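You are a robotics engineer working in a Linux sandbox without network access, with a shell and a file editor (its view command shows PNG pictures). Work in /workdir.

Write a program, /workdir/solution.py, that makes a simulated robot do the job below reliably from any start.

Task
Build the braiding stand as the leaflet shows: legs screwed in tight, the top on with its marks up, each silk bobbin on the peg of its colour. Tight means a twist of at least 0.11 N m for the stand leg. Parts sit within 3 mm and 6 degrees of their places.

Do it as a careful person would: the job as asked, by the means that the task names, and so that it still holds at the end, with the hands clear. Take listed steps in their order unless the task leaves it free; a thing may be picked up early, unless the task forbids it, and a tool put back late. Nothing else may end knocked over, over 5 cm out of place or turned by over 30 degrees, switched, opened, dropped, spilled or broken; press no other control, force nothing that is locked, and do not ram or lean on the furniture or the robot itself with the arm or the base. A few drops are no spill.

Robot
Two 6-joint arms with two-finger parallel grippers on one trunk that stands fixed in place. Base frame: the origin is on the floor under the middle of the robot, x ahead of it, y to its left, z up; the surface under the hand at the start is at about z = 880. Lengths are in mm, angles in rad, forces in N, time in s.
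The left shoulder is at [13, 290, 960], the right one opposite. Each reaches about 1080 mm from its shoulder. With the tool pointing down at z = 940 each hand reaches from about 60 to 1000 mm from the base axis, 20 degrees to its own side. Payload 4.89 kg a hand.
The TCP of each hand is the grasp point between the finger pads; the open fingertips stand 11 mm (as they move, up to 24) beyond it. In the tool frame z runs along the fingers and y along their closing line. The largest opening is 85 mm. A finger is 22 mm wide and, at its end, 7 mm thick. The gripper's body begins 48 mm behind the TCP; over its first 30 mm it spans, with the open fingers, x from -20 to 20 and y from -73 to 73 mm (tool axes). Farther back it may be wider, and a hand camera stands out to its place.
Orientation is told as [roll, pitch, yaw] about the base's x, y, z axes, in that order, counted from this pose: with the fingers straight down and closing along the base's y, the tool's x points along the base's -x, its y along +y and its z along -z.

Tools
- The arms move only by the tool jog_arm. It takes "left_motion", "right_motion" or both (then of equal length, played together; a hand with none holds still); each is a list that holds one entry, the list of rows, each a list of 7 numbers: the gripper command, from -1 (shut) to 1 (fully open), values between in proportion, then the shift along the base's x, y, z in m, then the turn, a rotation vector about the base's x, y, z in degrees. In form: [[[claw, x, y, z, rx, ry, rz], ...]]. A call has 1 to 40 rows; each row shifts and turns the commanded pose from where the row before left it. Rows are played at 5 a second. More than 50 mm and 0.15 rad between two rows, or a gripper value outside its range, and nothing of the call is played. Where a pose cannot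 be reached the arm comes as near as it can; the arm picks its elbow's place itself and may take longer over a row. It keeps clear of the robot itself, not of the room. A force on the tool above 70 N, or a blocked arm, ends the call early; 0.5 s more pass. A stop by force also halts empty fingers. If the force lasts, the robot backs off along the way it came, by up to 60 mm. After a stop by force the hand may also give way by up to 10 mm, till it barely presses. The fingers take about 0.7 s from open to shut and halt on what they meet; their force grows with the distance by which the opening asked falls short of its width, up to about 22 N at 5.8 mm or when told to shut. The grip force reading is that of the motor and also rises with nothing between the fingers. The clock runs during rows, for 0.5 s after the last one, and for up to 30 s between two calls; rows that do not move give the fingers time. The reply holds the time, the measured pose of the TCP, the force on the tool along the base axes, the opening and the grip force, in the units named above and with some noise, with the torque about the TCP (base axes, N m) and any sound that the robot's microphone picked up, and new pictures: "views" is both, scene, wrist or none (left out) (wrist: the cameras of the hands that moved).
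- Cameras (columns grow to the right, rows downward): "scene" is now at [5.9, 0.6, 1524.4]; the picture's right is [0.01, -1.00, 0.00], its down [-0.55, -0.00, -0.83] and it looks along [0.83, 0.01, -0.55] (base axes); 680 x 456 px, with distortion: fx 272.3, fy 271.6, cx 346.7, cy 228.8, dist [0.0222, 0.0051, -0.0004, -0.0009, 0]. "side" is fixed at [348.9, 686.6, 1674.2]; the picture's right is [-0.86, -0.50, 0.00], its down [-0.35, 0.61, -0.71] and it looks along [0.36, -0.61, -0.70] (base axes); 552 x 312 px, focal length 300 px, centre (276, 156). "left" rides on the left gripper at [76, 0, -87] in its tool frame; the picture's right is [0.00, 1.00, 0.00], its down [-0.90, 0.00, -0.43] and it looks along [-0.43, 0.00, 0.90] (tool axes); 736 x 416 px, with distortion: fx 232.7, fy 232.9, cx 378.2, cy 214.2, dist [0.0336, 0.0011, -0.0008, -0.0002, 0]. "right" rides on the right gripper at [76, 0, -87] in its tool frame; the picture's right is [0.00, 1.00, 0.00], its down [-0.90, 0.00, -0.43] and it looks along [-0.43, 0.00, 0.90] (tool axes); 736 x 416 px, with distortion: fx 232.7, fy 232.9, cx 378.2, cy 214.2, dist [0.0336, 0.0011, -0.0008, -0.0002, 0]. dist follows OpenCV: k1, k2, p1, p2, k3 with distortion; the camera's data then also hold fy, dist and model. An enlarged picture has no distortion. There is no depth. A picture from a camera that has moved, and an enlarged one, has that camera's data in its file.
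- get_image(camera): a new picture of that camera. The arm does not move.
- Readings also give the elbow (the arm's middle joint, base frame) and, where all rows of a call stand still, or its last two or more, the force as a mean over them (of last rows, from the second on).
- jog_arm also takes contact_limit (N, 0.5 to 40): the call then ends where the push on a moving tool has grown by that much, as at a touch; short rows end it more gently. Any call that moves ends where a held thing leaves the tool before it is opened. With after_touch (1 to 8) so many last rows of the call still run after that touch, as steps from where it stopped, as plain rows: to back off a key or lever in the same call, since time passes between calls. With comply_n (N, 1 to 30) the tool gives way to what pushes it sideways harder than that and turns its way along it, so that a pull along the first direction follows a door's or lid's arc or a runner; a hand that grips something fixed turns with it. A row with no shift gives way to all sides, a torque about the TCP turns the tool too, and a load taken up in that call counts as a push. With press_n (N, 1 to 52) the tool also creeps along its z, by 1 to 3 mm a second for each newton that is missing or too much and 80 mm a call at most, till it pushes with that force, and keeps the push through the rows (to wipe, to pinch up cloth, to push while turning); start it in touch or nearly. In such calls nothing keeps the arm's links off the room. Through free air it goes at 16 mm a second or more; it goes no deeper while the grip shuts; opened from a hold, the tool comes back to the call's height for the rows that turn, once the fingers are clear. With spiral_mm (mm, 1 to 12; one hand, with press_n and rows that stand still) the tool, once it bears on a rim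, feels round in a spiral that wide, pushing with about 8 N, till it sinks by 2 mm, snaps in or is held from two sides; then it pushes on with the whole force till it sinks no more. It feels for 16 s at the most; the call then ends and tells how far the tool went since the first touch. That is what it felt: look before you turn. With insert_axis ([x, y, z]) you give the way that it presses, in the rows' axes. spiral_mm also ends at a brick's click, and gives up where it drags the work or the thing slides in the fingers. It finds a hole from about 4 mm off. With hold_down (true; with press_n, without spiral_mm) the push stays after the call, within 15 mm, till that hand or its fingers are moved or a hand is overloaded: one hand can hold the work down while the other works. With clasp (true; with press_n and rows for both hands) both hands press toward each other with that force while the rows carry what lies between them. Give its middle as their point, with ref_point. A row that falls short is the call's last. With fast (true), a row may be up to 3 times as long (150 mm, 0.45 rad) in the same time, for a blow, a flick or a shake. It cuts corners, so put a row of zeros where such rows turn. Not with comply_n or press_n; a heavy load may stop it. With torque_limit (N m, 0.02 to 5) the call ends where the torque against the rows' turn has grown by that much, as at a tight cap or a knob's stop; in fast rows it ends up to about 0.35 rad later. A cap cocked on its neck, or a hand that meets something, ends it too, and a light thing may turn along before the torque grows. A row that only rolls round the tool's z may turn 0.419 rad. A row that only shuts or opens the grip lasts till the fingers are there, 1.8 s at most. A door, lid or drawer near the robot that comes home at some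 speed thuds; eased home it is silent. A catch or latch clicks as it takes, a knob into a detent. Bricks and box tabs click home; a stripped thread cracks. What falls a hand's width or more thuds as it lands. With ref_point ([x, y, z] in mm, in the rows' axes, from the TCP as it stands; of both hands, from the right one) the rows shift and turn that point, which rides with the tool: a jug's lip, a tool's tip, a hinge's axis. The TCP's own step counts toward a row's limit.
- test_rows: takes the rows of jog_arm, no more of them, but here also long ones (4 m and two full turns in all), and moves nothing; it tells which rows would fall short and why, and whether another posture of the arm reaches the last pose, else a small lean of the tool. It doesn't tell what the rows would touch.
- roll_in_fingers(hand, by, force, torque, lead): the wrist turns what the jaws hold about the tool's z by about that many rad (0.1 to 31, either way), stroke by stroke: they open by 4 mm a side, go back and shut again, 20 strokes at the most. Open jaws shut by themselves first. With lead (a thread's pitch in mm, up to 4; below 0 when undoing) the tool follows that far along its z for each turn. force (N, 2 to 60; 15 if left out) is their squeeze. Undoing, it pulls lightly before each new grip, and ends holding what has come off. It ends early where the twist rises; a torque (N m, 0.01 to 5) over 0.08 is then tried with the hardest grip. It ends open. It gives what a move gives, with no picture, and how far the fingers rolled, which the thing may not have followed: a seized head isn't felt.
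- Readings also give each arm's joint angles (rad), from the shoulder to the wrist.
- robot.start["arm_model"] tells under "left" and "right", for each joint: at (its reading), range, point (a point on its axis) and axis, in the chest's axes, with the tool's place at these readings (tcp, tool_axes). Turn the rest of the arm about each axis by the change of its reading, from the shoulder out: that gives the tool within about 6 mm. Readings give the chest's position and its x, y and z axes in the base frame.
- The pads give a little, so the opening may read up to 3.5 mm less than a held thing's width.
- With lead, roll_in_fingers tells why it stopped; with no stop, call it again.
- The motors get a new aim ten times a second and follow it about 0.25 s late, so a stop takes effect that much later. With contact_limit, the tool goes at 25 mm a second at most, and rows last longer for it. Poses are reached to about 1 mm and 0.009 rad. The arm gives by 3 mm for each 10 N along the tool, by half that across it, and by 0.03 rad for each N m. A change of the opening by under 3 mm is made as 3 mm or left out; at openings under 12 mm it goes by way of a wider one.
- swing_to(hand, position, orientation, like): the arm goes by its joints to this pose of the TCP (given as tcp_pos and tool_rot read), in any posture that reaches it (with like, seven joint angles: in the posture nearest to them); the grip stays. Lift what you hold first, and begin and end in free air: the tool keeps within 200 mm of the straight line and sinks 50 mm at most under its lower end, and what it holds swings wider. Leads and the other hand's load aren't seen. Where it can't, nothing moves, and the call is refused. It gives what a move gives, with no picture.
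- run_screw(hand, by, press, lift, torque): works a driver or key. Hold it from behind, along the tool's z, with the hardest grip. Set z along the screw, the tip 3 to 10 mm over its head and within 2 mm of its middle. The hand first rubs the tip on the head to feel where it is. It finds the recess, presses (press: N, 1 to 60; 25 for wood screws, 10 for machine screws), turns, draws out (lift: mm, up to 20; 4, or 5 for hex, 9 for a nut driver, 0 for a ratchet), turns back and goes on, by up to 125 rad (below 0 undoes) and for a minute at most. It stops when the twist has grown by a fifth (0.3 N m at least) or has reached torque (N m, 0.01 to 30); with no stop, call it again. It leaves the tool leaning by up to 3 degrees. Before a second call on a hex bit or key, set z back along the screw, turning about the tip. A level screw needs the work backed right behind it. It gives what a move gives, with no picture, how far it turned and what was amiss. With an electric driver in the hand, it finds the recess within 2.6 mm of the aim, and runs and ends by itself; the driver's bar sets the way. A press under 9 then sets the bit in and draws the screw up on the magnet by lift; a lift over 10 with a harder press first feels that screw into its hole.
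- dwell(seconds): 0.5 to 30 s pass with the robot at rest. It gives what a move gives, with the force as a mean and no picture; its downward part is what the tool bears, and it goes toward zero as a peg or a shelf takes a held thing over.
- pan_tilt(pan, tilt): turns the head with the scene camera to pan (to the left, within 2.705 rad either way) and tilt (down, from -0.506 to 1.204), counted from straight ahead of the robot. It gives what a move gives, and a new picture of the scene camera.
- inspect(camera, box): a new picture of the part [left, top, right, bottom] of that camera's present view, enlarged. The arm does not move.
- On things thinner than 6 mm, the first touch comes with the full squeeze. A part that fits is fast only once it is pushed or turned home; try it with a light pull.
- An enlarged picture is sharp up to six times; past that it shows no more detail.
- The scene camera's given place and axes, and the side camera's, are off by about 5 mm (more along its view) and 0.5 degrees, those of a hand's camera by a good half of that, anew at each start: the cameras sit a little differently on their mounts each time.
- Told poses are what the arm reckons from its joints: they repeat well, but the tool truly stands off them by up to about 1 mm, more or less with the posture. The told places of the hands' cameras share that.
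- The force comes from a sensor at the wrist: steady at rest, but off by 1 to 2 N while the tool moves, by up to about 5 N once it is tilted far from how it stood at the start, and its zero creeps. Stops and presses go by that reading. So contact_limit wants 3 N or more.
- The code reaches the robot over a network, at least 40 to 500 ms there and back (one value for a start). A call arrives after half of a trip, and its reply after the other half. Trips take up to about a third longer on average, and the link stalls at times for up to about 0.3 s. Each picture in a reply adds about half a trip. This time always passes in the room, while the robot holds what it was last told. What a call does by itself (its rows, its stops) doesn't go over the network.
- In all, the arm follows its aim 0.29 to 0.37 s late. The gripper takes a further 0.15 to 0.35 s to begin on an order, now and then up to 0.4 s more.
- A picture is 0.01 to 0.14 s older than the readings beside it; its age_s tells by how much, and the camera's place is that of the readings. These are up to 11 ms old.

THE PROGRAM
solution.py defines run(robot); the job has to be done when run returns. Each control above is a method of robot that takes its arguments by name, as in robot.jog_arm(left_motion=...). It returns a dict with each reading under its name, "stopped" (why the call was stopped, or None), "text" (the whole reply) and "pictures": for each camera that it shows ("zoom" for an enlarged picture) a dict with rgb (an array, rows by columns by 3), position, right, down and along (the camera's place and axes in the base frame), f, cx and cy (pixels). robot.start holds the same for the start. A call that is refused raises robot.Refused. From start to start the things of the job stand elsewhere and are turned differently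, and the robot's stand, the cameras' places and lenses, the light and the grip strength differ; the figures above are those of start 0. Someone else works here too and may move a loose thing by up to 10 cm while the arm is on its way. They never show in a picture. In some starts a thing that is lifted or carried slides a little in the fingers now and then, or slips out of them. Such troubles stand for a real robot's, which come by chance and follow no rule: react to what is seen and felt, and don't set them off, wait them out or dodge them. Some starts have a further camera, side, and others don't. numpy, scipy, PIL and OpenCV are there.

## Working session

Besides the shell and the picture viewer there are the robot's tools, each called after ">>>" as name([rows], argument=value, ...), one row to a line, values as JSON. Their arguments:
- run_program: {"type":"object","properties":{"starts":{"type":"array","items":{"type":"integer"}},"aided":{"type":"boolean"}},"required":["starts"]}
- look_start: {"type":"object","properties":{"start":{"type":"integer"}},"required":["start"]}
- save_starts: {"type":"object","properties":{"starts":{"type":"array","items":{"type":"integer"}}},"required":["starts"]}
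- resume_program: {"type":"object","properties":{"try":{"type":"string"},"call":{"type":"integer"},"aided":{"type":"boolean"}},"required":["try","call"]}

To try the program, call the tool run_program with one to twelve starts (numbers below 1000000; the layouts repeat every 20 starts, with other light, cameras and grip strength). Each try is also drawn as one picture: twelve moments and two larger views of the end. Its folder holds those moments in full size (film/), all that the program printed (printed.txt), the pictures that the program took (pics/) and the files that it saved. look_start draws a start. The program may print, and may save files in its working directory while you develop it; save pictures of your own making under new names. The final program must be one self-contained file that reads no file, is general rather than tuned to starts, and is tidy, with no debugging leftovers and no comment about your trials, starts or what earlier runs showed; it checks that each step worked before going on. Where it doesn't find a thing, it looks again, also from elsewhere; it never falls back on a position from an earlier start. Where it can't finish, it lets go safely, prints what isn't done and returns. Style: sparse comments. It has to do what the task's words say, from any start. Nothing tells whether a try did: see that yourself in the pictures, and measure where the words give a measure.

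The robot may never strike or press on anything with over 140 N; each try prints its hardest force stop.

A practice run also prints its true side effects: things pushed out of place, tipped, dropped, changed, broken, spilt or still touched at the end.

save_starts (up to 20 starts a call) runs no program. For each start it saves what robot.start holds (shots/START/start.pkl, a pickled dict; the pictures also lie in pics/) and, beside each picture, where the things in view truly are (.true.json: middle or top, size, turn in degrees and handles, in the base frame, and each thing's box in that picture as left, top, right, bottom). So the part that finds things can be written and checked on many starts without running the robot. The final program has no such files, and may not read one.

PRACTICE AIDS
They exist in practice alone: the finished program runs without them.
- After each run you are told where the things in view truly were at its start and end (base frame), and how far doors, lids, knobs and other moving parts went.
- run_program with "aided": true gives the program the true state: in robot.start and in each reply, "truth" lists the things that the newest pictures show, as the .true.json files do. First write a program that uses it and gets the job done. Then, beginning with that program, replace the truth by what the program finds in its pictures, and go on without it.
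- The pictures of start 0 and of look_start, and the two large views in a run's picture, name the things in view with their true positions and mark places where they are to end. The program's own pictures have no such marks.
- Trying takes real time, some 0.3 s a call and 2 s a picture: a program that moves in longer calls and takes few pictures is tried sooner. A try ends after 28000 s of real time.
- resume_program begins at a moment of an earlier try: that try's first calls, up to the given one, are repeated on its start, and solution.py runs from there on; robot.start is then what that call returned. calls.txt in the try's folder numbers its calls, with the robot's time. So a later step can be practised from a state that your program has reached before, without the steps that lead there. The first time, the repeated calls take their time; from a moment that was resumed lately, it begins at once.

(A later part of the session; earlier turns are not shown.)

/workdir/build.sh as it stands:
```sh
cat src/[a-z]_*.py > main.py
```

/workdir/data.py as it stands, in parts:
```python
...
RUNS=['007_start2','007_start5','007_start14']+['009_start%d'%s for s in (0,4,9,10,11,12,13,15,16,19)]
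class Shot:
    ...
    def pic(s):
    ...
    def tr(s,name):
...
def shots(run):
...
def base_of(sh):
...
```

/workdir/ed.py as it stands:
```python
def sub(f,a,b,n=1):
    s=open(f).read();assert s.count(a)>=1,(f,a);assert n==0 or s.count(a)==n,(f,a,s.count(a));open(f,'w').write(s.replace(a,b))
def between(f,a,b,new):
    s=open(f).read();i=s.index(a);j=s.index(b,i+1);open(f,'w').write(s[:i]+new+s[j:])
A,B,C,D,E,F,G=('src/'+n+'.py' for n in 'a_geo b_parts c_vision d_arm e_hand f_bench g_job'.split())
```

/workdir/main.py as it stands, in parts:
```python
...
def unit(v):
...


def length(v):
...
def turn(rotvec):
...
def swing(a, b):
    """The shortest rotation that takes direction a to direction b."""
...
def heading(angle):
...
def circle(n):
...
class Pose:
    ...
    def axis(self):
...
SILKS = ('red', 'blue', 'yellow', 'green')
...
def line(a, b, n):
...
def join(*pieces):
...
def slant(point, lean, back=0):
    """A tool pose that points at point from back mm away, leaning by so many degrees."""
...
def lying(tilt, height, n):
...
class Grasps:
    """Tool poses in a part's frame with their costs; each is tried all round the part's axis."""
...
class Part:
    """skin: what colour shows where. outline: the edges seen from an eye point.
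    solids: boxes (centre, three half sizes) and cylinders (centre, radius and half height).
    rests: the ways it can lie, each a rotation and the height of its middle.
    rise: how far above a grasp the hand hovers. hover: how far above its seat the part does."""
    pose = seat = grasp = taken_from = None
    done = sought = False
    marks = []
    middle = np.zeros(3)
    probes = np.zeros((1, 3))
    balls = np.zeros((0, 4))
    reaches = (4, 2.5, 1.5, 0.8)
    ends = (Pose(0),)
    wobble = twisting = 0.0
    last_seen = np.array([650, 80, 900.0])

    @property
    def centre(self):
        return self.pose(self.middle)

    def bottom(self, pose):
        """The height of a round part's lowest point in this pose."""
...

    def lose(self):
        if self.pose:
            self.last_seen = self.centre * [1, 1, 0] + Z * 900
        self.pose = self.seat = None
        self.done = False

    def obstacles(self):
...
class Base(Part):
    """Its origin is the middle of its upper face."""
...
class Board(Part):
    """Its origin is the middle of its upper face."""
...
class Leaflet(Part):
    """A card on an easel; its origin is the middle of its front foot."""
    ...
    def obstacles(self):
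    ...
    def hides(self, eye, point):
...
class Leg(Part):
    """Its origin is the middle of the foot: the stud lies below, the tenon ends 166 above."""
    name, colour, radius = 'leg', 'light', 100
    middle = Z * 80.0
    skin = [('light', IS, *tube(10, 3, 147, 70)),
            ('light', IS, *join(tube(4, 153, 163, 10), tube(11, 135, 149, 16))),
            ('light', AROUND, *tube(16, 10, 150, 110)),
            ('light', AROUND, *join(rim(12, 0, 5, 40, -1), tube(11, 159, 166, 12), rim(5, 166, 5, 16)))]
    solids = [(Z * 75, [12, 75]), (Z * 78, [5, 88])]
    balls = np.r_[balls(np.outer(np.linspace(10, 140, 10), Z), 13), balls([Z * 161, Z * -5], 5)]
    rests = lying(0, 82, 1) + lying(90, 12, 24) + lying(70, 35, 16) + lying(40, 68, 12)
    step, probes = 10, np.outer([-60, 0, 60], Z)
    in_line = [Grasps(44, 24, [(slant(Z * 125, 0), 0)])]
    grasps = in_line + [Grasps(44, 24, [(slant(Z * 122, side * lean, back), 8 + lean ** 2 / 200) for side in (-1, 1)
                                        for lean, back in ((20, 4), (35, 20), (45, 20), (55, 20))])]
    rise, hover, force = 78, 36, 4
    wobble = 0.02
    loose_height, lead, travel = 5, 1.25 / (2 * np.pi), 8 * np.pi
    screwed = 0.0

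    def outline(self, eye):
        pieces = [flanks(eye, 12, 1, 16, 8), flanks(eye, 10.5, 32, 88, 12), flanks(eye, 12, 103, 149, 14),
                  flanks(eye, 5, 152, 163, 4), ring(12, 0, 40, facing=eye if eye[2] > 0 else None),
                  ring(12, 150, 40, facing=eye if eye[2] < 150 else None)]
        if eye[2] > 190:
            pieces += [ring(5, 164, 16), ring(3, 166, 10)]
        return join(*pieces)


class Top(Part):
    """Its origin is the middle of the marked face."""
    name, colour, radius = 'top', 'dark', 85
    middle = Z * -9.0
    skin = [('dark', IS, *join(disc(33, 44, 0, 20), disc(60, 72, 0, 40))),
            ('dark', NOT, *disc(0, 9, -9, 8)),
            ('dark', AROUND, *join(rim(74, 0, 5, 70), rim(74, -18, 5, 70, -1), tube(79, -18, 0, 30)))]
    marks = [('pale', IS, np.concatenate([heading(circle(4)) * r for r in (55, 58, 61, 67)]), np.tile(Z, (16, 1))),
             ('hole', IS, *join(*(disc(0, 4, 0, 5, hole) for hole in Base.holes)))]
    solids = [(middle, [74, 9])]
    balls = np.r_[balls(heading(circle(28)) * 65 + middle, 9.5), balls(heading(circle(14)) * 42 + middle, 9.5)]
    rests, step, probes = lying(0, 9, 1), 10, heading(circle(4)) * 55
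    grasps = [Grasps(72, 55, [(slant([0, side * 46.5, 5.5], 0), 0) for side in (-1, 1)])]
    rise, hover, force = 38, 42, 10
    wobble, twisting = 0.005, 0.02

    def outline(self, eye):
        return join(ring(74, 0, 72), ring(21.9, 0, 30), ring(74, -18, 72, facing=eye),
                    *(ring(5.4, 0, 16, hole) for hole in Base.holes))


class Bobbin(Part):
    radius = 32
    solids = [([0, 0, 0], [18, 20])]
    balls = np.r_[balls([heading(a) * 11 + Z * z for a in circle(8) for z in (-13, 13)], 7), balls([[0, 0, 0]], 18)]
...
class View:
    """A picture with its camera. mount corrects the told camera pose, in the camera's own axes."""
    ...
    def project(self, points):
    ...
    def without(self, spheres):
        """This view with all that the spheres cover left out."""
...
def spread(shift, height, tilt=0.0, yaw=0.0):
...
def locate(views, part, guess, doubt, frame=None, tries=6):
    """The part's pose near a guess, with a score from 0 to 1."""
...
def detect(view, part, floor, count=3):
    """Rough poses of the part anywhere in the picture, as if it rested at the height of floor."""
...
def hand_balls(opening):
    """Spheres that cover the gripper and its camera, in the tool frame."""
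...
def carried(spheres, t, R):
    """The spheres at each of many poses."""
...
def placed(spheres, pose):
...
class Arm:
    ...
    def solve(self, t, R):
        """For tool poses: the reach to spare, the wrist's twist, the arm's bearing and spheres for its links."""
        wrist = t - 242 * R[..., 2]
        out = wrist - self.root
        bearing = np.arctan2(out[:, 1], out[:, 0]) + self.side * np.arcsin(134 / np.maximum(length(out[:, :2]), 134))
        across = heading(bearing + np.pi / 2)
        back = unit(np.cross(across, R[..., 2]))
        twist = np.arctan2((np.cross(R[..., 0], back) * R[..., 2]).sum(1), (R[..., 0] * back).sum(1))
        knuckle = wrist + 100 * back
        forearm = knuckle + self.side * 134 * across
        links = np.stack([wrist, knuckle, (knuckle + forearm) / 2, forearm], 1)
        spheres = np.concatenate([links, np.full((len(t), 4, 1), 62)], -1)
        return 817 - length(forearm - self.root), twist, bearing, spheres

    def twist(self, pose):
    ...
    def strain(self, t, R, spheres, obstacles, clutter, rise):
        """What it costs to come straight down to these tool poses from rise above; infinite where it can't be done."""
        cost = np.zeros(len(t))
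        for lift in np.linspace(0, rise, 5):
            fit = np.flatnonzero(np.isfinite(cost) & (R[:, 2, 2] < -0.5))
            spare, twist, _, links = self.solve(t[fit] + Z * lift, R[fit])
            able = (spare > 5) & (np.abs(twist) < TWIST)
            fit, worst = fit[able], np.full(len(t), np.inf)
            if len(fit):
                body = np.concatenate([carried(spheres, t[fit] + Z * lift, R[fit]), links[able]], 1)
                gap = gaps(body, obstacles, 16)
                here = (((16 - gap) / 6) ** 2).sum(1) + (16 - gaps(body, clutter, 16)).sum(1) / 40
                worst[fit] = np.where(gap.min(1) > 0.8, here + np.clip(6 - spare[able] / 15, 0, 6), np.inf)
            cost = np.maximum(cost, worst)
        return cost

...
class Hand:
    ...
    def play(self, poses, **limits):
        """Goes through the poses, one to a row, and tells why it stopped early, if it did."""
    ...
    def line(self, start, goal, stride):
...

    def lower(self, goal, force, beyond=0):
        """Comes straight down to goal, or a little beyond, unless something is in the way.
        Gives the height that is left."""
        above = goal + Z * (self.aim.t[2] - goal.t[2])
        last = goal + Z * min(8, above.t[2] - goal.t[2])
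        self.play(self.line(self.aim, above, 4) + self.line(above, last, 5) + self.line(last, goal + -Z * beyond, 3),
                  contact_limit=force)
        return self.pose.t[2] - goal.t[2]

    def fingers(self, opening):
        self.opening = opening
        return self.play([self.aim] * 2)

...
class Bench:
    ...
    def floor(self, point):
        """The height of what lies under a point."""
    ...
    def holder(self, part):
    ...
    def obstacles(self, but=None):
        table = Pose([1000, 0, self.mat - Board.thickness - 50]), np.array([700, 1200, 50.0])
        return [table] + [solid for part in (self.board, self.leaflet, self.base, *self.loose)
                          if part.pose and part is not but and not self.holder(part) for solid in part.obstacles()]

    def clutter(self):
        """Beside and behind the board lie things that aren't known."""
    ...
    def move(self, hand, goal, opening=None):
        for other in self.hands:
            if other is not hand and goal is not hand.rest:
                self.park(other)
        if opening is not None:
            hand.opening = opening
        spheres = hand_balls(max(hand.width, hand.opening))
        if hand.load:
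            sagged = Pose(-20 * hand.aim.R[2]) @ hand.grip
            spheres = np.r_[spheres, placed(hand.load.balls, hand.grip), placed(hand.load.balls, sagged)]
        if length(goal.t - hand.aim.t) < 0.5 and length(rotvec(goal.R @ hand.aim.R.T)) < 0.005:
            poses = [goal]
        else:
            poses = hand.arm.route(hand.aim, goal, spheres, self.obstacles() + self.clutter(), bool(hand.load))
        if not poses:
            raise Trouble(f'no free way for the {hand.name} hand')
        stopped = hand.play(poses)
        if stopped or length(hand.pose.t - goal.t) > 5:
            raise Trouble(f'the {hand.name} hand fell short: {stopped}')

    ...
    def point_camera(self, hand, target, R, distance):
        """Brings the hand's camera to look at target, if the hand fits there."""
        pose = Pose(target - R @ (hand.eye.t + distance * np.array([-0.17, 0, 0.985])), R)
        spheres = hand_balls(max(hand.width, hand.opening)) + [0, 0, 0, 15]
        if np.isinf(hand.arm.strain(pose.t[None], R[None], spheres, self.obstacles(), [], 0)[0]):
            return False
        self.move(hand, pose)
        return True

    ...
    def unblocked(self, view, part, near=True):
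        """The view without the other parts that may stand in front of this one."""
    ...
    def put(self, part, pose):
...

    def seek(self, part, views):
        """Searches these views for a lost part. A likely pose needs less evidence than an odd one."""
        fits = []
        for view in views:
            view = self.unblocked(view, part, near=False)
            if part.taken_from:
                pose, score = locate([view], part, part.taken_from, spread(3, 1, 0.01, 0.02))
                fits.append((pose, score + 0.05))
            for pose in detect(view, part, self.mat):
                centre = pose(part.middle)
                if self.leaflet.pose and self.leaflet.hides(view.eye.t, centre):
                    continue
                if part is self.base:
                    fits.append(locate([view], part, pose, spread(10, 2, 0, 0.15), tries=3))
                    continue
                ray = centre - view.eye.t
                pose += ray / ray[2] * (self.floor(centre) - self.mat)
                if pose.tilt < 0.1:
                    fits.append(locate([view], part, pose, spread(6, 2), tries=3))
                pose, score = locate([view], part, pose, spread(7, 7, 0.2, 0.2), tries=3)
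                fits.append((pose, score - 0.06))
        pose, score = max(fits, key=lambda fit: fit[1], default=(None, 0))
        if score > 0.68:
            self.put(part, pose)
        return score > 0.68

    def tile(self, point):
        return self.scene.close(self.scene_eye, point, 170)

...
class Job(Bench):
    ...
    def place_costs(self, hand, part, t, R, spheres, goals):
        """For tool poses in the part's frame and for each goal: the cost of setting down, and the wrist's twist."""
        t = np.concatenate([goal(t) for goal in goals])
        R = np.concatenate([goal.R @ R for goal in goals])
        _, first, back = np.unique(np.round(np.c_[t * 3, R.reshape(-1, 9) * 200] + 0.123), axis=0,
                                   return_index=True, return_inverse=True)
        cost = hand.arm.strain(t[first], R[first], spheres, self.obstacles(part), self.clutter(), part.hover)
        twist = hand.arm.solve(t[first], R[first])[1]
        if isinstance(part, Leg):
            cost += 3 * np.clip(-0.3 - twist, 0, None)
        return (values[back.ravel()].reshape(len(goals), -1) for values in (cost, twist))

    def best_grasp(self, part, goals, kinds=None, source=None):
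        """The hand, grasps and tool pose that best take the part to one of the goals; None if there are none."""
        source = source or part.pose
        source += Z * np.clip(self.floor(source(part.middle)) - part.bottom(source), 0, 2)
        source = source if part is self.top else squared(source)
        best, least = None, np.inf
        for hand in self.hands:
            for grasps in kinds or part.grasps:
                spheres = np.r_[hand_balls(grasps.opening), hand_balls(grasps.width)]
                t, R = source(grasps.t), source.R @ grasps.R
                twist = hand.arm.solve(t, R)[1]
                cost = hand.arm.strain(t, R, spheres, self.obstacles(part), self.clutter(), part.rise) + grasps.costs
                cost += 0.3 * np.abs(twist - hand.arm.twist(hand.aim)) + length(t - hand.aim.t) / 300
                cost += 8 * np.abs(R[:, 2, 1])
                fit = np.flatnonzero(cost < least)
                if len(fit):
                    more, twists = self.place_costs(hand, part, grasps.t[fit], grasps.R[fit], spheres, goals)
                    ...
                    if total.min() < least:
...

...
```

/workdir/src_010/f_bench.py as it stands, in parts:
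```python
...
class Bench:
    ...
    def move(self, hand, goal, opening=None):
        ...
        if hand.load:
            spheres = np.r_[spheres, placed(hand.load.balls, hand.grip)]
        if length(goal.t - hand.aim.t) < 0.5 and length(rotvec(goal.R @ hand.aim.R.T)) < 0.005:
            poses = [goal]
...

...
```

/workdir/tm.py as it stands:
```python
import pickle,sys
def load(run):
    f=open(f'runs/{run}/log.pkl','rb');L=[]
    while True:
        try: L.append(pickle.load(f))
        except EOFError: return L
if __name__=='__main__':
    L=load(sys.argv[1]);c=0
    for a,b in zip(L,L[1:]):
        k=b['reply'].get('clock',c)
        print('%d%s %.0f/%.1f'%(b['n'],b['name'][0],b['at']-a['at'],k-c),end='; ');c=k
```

View /workdir/v/a.png

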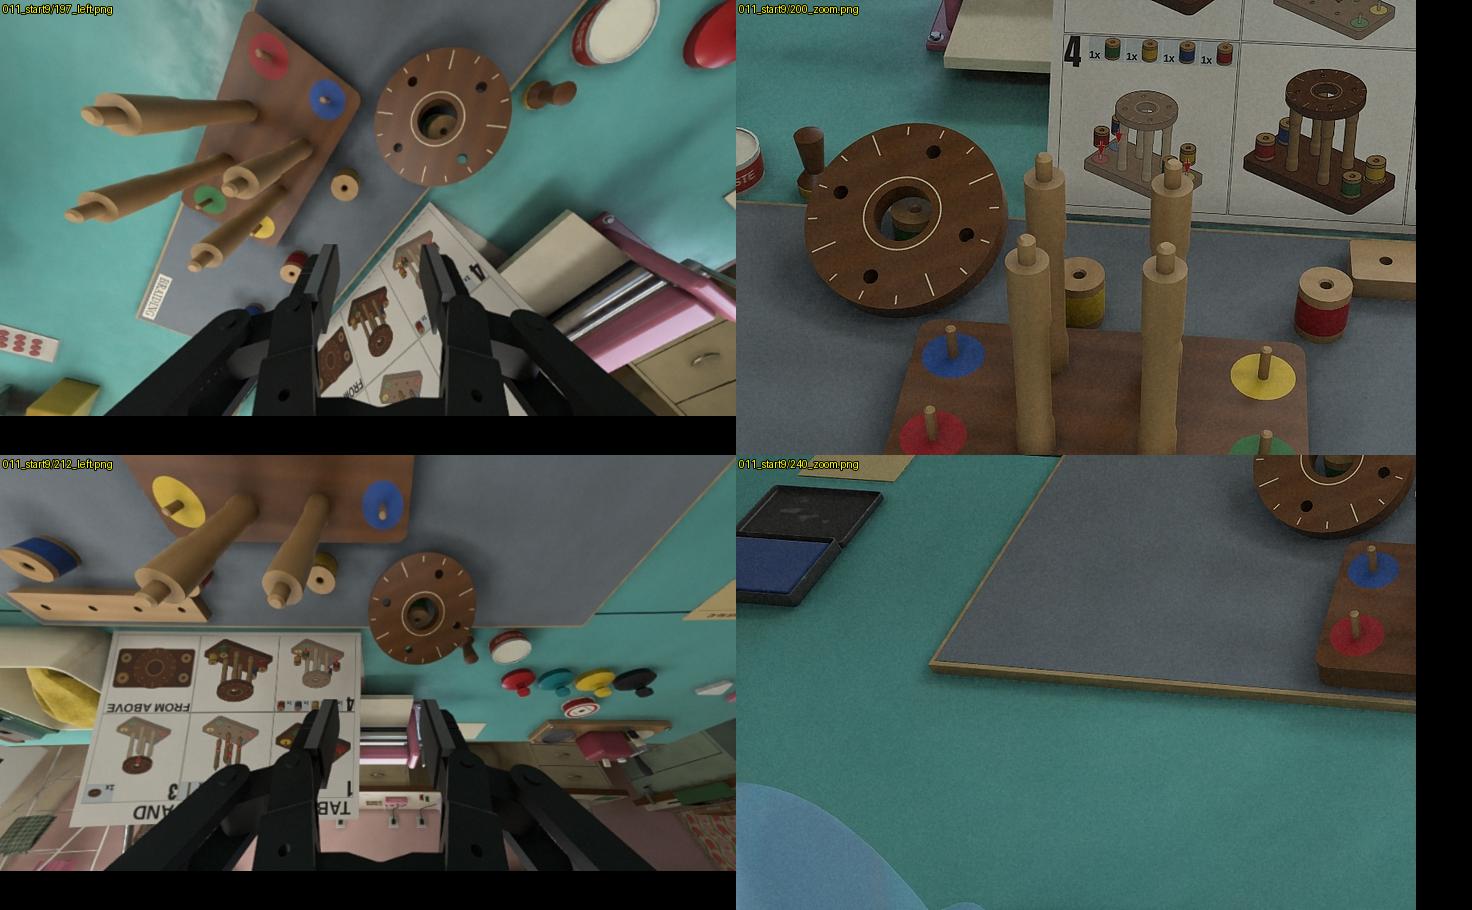

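```bash
cd /workdir && cp -r src src_011 && cat > e8.py <<'E'
# seek on dropped things with truth
import sys,time,pickle
from data import *
import main as M
from main import *
from tm import load
import glob,os,json
np.set_printoptions(precision=1,suppress=True,linewidth=200)
mounts=pickle.load(open('mounts2.pkl','rb'))
print({k:list(v) if isinstance(v,dict) else v for k,v in list(mounts.items())[:3]})
for run in RUNS[3:]:
    sh=shots(run)
    for s in sh[-4:]: print(run,s.cam,s.zoom,s.n,[ (t['centre'],t['tilt'],t['yaw']) for t in s.tr('stand leg') if abs(t['centre'][2]-988)>3])
E
python3 e8.py; cat replay.py
```

```text
{('009_start0', 'left'): (array([ 0.3, -2.4, -2.7, -0. , -0. , -0. ]), array([602.1,  16.3, 916.4]), np.float64(0.005685995153611101)), ('009_start0', 'right'): (array([ 1.6, -3.3, -6.6, -0. , -0. , -0. ]), array([601.7,  15.4, 916.8]), np.float64(0.003945213843649766)), ('009_start4', 'left'): (array([ 3.2,  0.7, -2. , -0. , -0. ,  0. ]), array([601.5,  14.6, 914.6]), np.float64(-0.0020555626106752924))}
009_start0 right False 60 [([164.0, -266.0, 15.0], 93, 62.0)]
009_start0 right True 61 [([165.0, -260.0, 12.0], 90, 64.0)]
009_start0 scene True 63 [([166.0, -260.0, 12.0], 90, 64.0)]
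009_start0 scene True 64 [([166.0, -260.0, 12.0], 90, 64.0)]
009_start4 right False 60 [([639.0, -22.0, 999.0], 0, -92.0)]
009_start4 right True 61 [([639.0, -22.0, 999.0], 0, -92.0)]
009_start4 scene True 63 [([639.0, -22.0, 999.0], 0, -92.0)]
009_start4 scene True 64 [([639.0, -22.0, 999.0], 0, -92.0)]
009_start9 right False 60 [([575.0, -79.0, 924.0], 75, -150.0)]
009_start9 right True 61 [([575.0, -79.0, 924.0], 75, -150.0)]
009_start9 scene True 63 [([575.0, -79.0, 924.0], 75, -150.0)]
009_start9 scene True 64 [([575.0, -79.0, 924.0], 75, -150.0)]
009_start10 right False 60 [([513.0, 55.0, 920.0], 114, 101.0)]
009_start10 right True 61 [([513.0, 55.0, 920.0], 114, 101.0)]
009_start10 scene True 63 [([513.0, 55.0, 920.0], 114, 101.0)]
009_start10 scene True 64 [([513.0, 55.0, 920.0], 114, 101.0)]
009_start11 right False 60 [([440.0, 140.0, 914.0], 108, 44.0)]
009_start11 right True 61 [([440.0, 140.0, 914.0], 108, 44.0)]
009_start11 scene True 63 [([440.0, 140.0, 914.0], 108, 44.0)]
009_start11 scene True 64 [([440.0, 140.0, 914.0], 108, 44.0)]
009_start12 right False 60 [([650.0, -175.0, 980.0], 0, -90.0)]
009_start12 right True 61 [([650.0, -175.0, 980.0], 0, -90.0)]
009_start12 scene True 63 [([650.0, -175.0, 980.0], 0, -90.0)]
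009_start12 scene True 64 [([650.0, -175.0, 980.0], 0, -90.0)]
009_start13 right False 60 [([660.0, -242.0, 915.0], 82, -120.0), ([765.0, -337.0, 904.0], 90, -180.0)]
009_start13 right True 61 [([660.0, -242.0, 915.0], 82, -120.0), ([765.0, -337.0, 904.0], 90, -180.0)]
009_start13 scene True 63 [([660.0, -242.0, 915.0], 82, -120.0), ([765.0, -337.0, 904.0], 90, -180.0)]
009_start13 scene True 64 [([660.0, -242.0, 915.0], 82, -120.0), ([765.0, -337.0, 904.0], 90, -180.0)]
009_start15 right False 60 [([550.0, -148.0, 904.0], 90, -105.0)]
009_start15 right True 61 [([550.0, -148.0, 904.0], 90, -105.0)]
009_start15 scene True 63 [([550.0, -148.0, 904.0], 90, -105.0)]
009_start15 scene True 64 [([550.0, -148.0, 904.0], 90, -105.0)]
009_start16 right False 67 [([778.0, -164.0, 925.0], 84, -94.0)]
009_start16 right True 68 [([778.0, -164.0, 925.0], 84, -94.0)]
009_start16 scene True 70 [([778.0, -164.0, 925.0], 84, -94.0)]
009_start16 scene True 71 [([778.0, -164.0, 925.0], 84, -94.0)]
009_start19 right False 67 [([828.0, -252.0, 898.0], 90, -180.0)]
009_start19 right True 68 [([828.0, -252.0, 898.0], 90, -180.0)]
009_start19 scene True 70 [([828.0, -252.0, 898.0], 90, -180.0)]
009_start19 scene True 71 [([828.0, -252.0, 898.0], 90, -180.0)]
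# replays a try with its own solution.py and stores every refit/seek with its views and the truth
import sys,os,glob,pickle,importlib.util,copy,numpy as np
from PIL import Image
from tm import load
class Done(BaseException): pass
class Replay:
    class Refused(Exception): pass
    def __init__(s,run):
        s.L=load(run);s.k=0;s.dir=f'/workdir/runs/{run}/pics/'
        s.files=sorted(glob.glob(s.dir+'*.png'));s.start=s.fill(s.L[0]['reply'])
    def fill(s,r):
        r=dict(r);P={}
        for name,p in r.get('pictures',{}).items():
            f=next(f for f in s.files if f.endswith('_'+name+'.png'));s.files.remove(f)
            P[name]=dict(p,rgb=np.array(Image.open(f).convert('RGB')),file=f)
        r['pictures']=P;return r
    def __getattr__(s,name):
        def call(**kw):
            s.k+=1
            if s.k>=len(s.L): raise Done()
            l=s.L[s.k];assert l['name']==name,(s.k,name,l['name'])
            if 'refused' in l['reply']: raise s.Refused(l['reply']['refused'])
            return s.fill(l['reply'])
        return call
def module(run):
    sp=importlib.util.spec_from_file_location('old',f'/workdir/runs/{run}/solution.py');m=importlib.util.module_from_spec(sp);sp.loader.exec_module(m);return m
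def tup(p): return None if p is None else (p.t.copy(),p.R.copy())
def main(run):
    m=module(run);cases=[];robot=Replay(run)
    init=m.View.__init__
    def vi(s,picture,mount): init(s,picture,mount);s.pic={k:v for k,v in picture.items() if k!='rgb'}
    m.View.__init__=vi
    def vw(v): return dict(pic=v.pic,eye=tup(v.eye),clear=np.packbits(v.clear>0.5))
    def hook(name):
        f=getattr(m.Job,name)
        def g(self,part,views,*a,**k):
            parts=[self.base,self.board,self.leaflet,*self.loose];h=self.holder(part)
            c=dict(run=run,n=m._S['n'],kind=name,caller=sys._getframe(1).f_code.co_name,index=parts.index(part),name=part.name,poses=[tup(p.pose) for p in parts],views=[vw(v) for v in views],truth=m._S['truth'],hand=tup(h.pose) if h else None)
            if c['caller']=='<genexpr>': c['caller']=sys._getframe(2).f_code.co_name
            r=f(self,part,views,*a,**k);c['result']=tup(part.pose) if r else None;cases.append(c);return r
        setattr(m.Job,name,g)
    hook('refit');hook('seek')
    os.makedirs(f'/tmp/rp_{run}',exist_ok=True);os.chdir(f'/tmp/rp_{run}')
    try: m.run(robot)
    except Done: pass
    os.chdir('/workdir');os.makedirs('cases',exist_ok=True);pickle.dump(cases,open(f'cases/{run}.pkl','wb'));print(run,len(cases),robot.k,len(robot.L))
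if __name__=='__main__':
    for r in sys.argv[1:]: main(r)
```

```bash
cd /workdir && python3 - <<'E'
from ed import *
# ---- parts
sub(B,"""    def lose(self):
        if self.pose:""","""    def way_up(self, pose):
        \"\"\"The direction from which the fingers come to the part in this pose.\"\"\"
        return Z

    def covers(self, point):
        return False

    def lose(self):
        if self.pose:""")
sub(B,"""    ends = (Pose(0),)
""","""    ends = lookalikes = (Pose(0),)
""")
sub(B,"""    rests: the ways it can lie, each a rotation and the height of its middle.
""","""    rests: the ways it can lie, each a rotation and the height of its middle.
    ends: the turns that leave it the same. lookalikes: those that leave it nearly so.
""")
sub(B,"""    rests = lying(0, 82, 1) + lying(90, 12, 24) + lying(70, 35, 16) + lying(40, 68, 12)
""","""    rests = lying(0, 84, 1) + lying(90, 12, 24) + lying(72, 32, 16) + lying(108, 32, 16) + lying(40, 68, 12)
    lookalikes = (Pose(0), Pose(Z * 152, turn(X * np.pi)))
""")
sub(B,"""    grasps = in_line + [Grasps(44, 24, [(slant(Z * 122, side * lean, back), 8 + lean ** 2 / 200) for side in (-1, 1)
                                        for lean, back in ((20, 4), (35, 20), (45, 20), (55, 20))])]
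""","""    aslant = [(slant(Z * 122, side * lean, back), 8 + lean ** 2 / 200) for side in (-1, 1)
              for lean, back in ((20, 4), (35, 20), (45, 20), (55, 20))]
    across = [(slant(Z * height, side * lean, 17), 8 + abs(height - 75) / 10 + abs(lean - 90) / 15) for side in (-1, 1)
              for height in (25, 50, 75, 105, 130) for lean in (60, 75, 90, 105, 120)]
    grasps = in_line + [Grasps(44, 24, aslant + across), Grasps(35, 24, [(tool, cost + 4) for tool, cost in aslant + across])]
""")
sub(B,"""    rests, step, probes = lying(0, 9, 1), 10, heading(circle(4)) * 55
""","""    rests, step, probes = lying(0, 9, 1) + lying(22, 34, 8) + lying(50, 62, 10), 10, heading(circle(4)) * 55
""")
sub(B,"""    wobble, twisting = 0.005, 0.02

""","""    wobble, twisting = 0.005, 0.02

    def way_up(self, pose):
        return pose.axis

    def covers(self, point):
        local = self.pose.local(point)
        return local[2] < -18 and length(local[:2]) < 55

""")
# ---- arm
sub(D,"""        return 817 - length(forearm - self.root), twist, bearing, spheres
""","""        spare = np.minimum(817 - length(forearm - self.root), 450 * (1.02 - self.side * bearing))
        return spare, twist, bearing, spheres
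""")
sub(D,"""        \"\"\"What it costs to come straight down to these tool poses from rise above; infinite where it can't be done.\"\"\"
        cost = np.zeros(len(t))
        for lift in np.linspace(0, rise, 5):
            fit = np.flatnonzero(np.isfinite(cost) & (R[:, 2, 2] < -0.5))
            spare, twist, _, links = self.solve(t[fit] + Z * lift, R[fit])""","""        \"\"\"What it costs to come straight to these tool poses from rise away; infinite where it can't be done.\"\"\"
        cost = np.zeros(len(t))
        for lift in np.outer(np.linspace(0, 1, 5), rise):
            fit = np.flatnonzero(np.isfinite(cost) & (R[:, 2, 2] < -0.5))
            spare, twist, _, links = self.solve(t[fit] + lift, R[fit])""")
sub(D,"carried(spheres, t[fit] + Z * lift, R[fit])","carried(spheres, t[fit] + lift, R[fit])")
# ---- hand
between(E,"    def lower(","    def fingers(","""    def lower(self, goal, force, beyond=0, up=Z):
        \"\"\"Comes straight down to goal, or a little beyond, unless something is in the way.
        Gives the height that is left.\"\"\"
        height = (self.aim.t - goal.t) @ up
        above, last, end = (goal + up * step for step in (height, min(8, height), -beyond))
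        self.play(self.line(self.aim, above, 4) + self.line(above, last, 5) + self.line(last, end, 3), contact_limit=force)
        return (self.pose.t - goal.t) @ up

""")
# ---- bench
sub(F,"""        return [table] + [solid for part in (self.board, self.leaflet, self.base, *self.loose)
                          if part.pose and part is not but and not self.holder(part) for solid in part.obstacles()]
""","""        parts = [part for part in self.loose if part.pose and part is not but and not self.holder(part)
                 and not (but and not part.done and but.covers(part.centre))]
        return [table] + [solid for part in (self.board, self.leaflet, self.base, *parts) if part.pose
                          for solid in part.obstacles()]
""")
sub(F,"""            sagged = Pose(-20 * hand.aim.R[2]) @ hand.grip
            spheres = np.r_[spheres, placed(hand.load.balls, hand.grip), placed(hand.load.balls, sagged)]
""","""            spheres = np.r_[spheres, placed(hand.load.balls, hand.grip)]
""")
sub(F,"spheres, self.obstacles(), [], 0)[0]):","spheres, self.obstacles(), [], 0 * Z)[0]):")
between(F,"    def seek(","    def tile(","""    def fits_near(self, view, part, pose):
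        \"\"\"Poses with their scores for a part that shows in this place: flat on what is under it, or lying anyhow.\"\"\"
        if part is self.base:
            yield locate([view], part, pose, spread(10, 2, 0, 0.15), tries=3)
            return
        ray = pose(part.middle) - view.eye.t
        pose += ray / ray[2] * (self.floor(pose(part.middle)) - self.mat)
        for guess in [pose @ turned for turned in part.lookalikes] if pose.tilt > 1 else [pose]:
            if abs(np.sin(2 * guess.tilt)) < 0.1:
                yield locate([view], part, guess, spread(6, 2, 0, 0.15 * (guess.tilt > 1)), tries=3)
            for _ in range(2):
                frame = Pose(guess(part.middle), swing(Z, -unit(ray)))
                guess, score = locate([view], part, guess, spread(6, 16, 0.15, 0.15), frame, tries=3)
                sunk = min(self.mat, self.floor(guess(part.middle))) - part.bottom(guess)
                yield guess, score - 0.06 - max(0, sunk - 4) / 100
                if not 0.45 < score < 0.8:
                    break

    def seek(self, part, views):
        \"\"\"Searches these views for a lost part. A likely pose needs less evidence than an odd one.\"\"\"
        fits = []
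        for view in views:
            view = self.unblocked(view, part, near=False)
            if part.taken_from:
                pose, score = locate([view], part, part.taken_from, spread(3, 1, 0.01, 0.02))
                fits.append((pose, score + 0.05))
            for pose in detect(view, part, self.mat):
                if not (self.leaflet.pose and self.leaflet.hides(view.eye.t, pose(part.middle))):
                    fits += self.fits_near(view, part, pose)
        pose, score = max(fits, key=lambda fit: fit[1], default=(None, 0))
        if score > 0.68:
            self.put(part, pose)
        return score > 0.68

""")
# ---- job
sub(G,"self.obstacles(part), self.clutter(), part.hover)","self.obstacles(part), self.clutter(), Z * part.hover)")
sub(G,"""        best, least = None, np.inf
""","""        up, best, least = part.way_up(source), None, np.inf
""")
sub(G,"""                cost = hand.arm.strain(t, R, spheres, self.obstacles(part), self.clutter(), part.rise) + grasps.costs
                cost += 0.3 * np.abs(twist - hand.arm.twist(hand.aim)) + length(t - hand.aim.t) / 300
                cost += 8 * np.abs(R[:, 2, 1])
""","""                askew = np.abs(R[:, :, 1] @ up)
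                cost = np.where(askew < 0.3, grasps.costs + 8 * askew + length(t - hand.aim.t) / 300, np.inf)
                cost += 0.3 * np.abs(twist - hand.arm.twist(hand.aim))
                fit = np.flatnonzero(cost < least)
                cost[fit] += hand.arm.strain(t[fit], R[fit], spheres, self.obstacles(part), self.clutter(), up * part.rise)
""")
E
cat > e8.py <<'E'
# seek on dropped things with truth
import sys,time,pickle
from data import *
import main as M
from main import *
from tm import load
import glob,os,json
np.set_printoptions(precision=1,suppress=True,linewidth=200)
mounts=pickle.load(open('mounts2.pkl','rb'))
class Bn(Job):
    def __init__(s,B):
        s.hands=[];s.base,s.board,s.leaflet,s.top=Base(),Board(),Leaflet(),Top();s.legs=[Leg() for _ in range(4)];s.bobbins=[Bobbin(k) for k in SILKS];s.loose=[*s.legs,s.top,*s.bobbins]
        s.base.pose=Pose(B);s.board.pose=Pose(B+[68,0,-24]);s.leaflet.pose=Pose(B+[232,-143,-36])
for run in RUNS[4:] if len(sys.argv)<2 else sys.argv[1:]:
    sh=shots(run);B=base_of(sh)
    for s in sh[-4:]:
        j=Bn(B);T=s.tr('stand leg');odd=[t for t in T if abs(t['centre'][2]-988)>3];ok=[t for t in T if abs(t['centre'][2]-988)<=3]
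        for l,t in zip(j.legs[1:],ok): l.pose=Pose(np.array(t['centre'])-Z*78)
        for b,t in zip(j.bobbins,s.tr('silk bobbin')): b.pose=Pose(t['centre'])
        for t in s.tr('round stand top'): j.top.pose=Pose(np.array(t['centre'])+Z*9)
        v=View(s.pic,mounts[run,s.cam][0] if (run,s.cam) in mounts else np.zeros(6))
        if s.tcp is not None: v=v.without(placed(hand_balls(s.width),Pose(s.tcp,s.R)))
        t0=time.time();leg=j.legs[0];vv=j.unblocked(v,leg,near=False)
        fits=[f for p in detect(vv,leg,j.mat) if not j.leaflet.hides(vv.eye.t,p(leg.middle)) for f in j.fits_near(vv,leg,p)]
        fits.sort(key=lambda f:-f[1]);out=''
        def d(p):
            t=min(odd,key=lambda t:length(p(Z*78)-t['centre']));return p(Z*78)-t['centre'],t['tilt']
        good=[f for f in fits if length(d(f[0])[0])<25 and abs(np.degrees(f[0].tilt)-d(f[0])[1])<12];bad=[f for f in fits if not any(f is g for g in good)]
        for p,sc in good[:1]+bad[:1]: e,tt=d(p);out+=' | %.2f %s tilt %.0f/%d az %.0f'%(sc,e,np.degrees(p.tilt),tt,np.degrees(np.arctan2(p.axis[1],p.axis[0])))
        uv=v.project(np.array(odd[0]['centre']));print(run[4:],s.cam,int(s.zoom),'in' if (uv>0).all() and (uv<v.size).all() else 'OUT','G' if good else '-',out,'%.1fs'%(time.time()-t0),flush=True)
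E
sh build.sh; python3 e8.py
```

```text
start4 right 0 in -  | 0.61 [ 165.6 -311.3  -62.5] tilt 77/0 az 159 2.8s
start4 right 1 in -  | 0.51 [ 192.6 -253.6 -107.5] tilt 90/0 az -2 2.0s
start4 scene 1 in -  | 0.65 [ 59.2  -2.3 -72.6] tilt 109/0 az -2 2.4s
start4 scene 1 OUT -  | 0.74 [ 206.4  -13.6 -106.8] tilt 90/0 az -2 2.3s
start9 right 0 in G  | 0.86 [  1.1   0.6 -10.9] tilt 81/75 az 121 | 0.87 [  1.7   1.3 -19.4] tilt 90/75 az 120 2.4s
start9 right 1 in G  | 0.82 [ 1.3  0.1 -4.2] tilt 77/75 az 121 | 0.79 [  2.2   1.2 -18.8] tilt 90/75 az 120 1.8s
start9 scene 1 in G  | 0.76 [ 15.9 -13.4  -8. ] tilt 77/75 az 120 | 0.70 [ 12.6 -17.3  -3.2] tilt 103/75 az -59 2.0s
start9 scene 1 in G  | 0.82 [ 10.6 -12.4  -2.7] tilt 77/75 az 121 | 0.72 [ 13.9 -17.5  -4.4] tilt 103/75 az -59 2.5s
start10 right 0 in G  | 0.70 [-6.4 -2.1 -1.9] tilt 104/114 az -170 | 0.76 [ -4.6   9.9 -27.9] tilt 90/114 az 16 2.4s
start10 right 1 in G  | 0.67 [-6.4 -6.2  8.6] tilt 102/114 az -169 | 0.71 [ -3.9  11.2 -28. ] tilt 90/114 az 15 1.9s
start10 scene 1 in G  | 0.83 [ 5.8 -4.1 -4.1] tilt 112/114 az -174 | 0.80 [13.7 -3.2  7.7] tilt 90/114 az -175 2.0s
start10 scene 1 OUT -  | 0.54 [ 226.1 -297.9   -5.5] tilt 101/114 az 74 1.9s
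start11 right 0 in G  | 0.64 [ 4.8  2.1 -0.7] tilt 105/108 az 36 | 0.65 [ 0.9 -9.5 13. ] tilt 78/108 az -147 2.5s
start11 right 1 OUT G  | 0.75 [-0.2 -0.9  1. ] tilt 108/108 az -168 | 0.73 [ -1.9  15.6 -22.2] tilt 90/108 az -155 1.6s
start11 scene 1 OUT -  | 0.63 [  37.8 -123.    -9.6] tilt 90/108 az -90 2.2s
start11 scene 1 OUT -  | 0.56 [ 568.4 -774.1  -21.9] tilt 90/108 az 46 1.8s
start12 right 0 in -  | 0.60 [106.5 -79.1 -36.5] tilt 111/0 az -148 2.4s
start12 right 1 in -  | 0.59 [137.6 -96.  -51.4] tilt 117/0 az -55 1.7s
start12 scene 1 in G  | 0.81 [ 9.2 -0.9 -5.4] tilt 0/0 az -95 | 0.50 [ 26.8 -75.3 -46.4] tilt 70/0 az 123 2.4s
start12 scene 1 in -  | 0.55 [ 114.4 -205.5  -75.9] tilt 90/0 az 165 2.3s
start13 right 0 in -  | 0.57 [ 212.2 -259.2   16.4] tilt 71/90 az 147 2.9s
start13 right 1 in -  | 0.48 [-19.7  18.9  38. ] tilt 39/82 az -32 1.6s
start13 scene 1 OUT -  | 0.61 [44.9 67.6 83.5] tilt 42/82 az -14 1.8s
start13 scene 1 in -  | 0.71 [ 29.9  -8.7 -11.6] tilt 90/90 az -90 2.5s
start15 right 0 in G  | 0.82 [-1.  -0.  -1.9] tilt 90/90 az 164 | 0.66 [ 449.  -502.7    4.8] tilt 106/90 az -22 3.2s
start15 right 1 in G  | 0.92 [-0.7  0.2 -0.3] tilt 90/90 az 165 | 0.55 [29.4 -7.9  0.1] tilt 90/90 az 162 2.2s
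start15 scene 1 in G  | 0.94 [9.9 0.4 0.2] tilt 90/90 az 165 | 0.59 [133.5 -56.6  24.6] tilt 70/90 az 113 2.2s
start15 scene 1 in G  | 0.89 [9.4 0.6 0.6] tilt 90/90 az 165 | 0.43 [ 147.6 -139.9    8.9] tilt 102/90 az 64 2.5s
start16 right 0 in G  | 0.74 [ 0.9 -2.1 -2.4] tilt 73/84 az -21 | 0.71 [-0.3 -1.5  2.5] tilt 71/84 az -21 2.0s
start16 right 1 in G  | 0.40 [ -6.3   1.4 -17.2] tilt 72/84 az 159 | 0.63 [  2.   -2.2 -13.7] tilt 101/84 az -21 1.5s
start16 scene 1 in -  | 0.58 [-38.4   5.3  -1.6] tilt 90/84 az 88 1.7s
start16 scene 1 in -  | 0.62 [ 159.3 -191.4  -13.6] tilt 71/84 az -20 1.6s
start19 right 0 in -  | 0.67 [-284.3  -76.7   44.9] tilt 122/90 az -94 2.9s
start19 right 1 in -  | 0.58 [ 16.  328.1  -6.5] tilt 90/90 az -90 3.1s
start19 scene 1 in -  | 0.61 [-92.   35.8  24.7] tilt 90/90 az 89 2.7s
start19 scene 1 in -  | 0.56 [-85.2 -35.3  18.5] tilt 101/90 az 79 2.8s
```

```bash
cd /workdir && cat > e9.py <<'E'
import sys,pickle
from data import *
from main import *
from PIL import ImageDraw
mounts=pickle.load(open('mounts2.pkl','rb'));fs=[]
for run in sys.argv[1:]:
    run='009_start'+run;sh=shots(run)
    for k,s in enumerate(sh[-4:]):
        v=View(s.pic,mounts[run,s.cam][0] if (run,s.cam) in mounts else np.zeros(6))
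        odd=[t for t in s.tr('stand leg') if abs(t['centre'][2]-988)>3]
        im=Image.fromarray(s.pic['rgb']);d=ImageDraw.Draw(im)
        for t in odd:
            u,w=v.project(np.array(t['centre']));d.ellipse([u-4,w-4,u+4,w+4],outline='red')
        uv=v.project(np.array(odd[0]['centre']))
        if k==1 or not((uv>0).all() and (uv<v.size).all()): continue
        f=f'/tmp/{run}_{k}.png';im.save(f);fs.append(f)
import os;os.system('python3 mont.py v/a.png 3 0.85 '+' '.join(fs))
E
python3 e9.py 4 10 13 16 19
```

```text
(no output)
```

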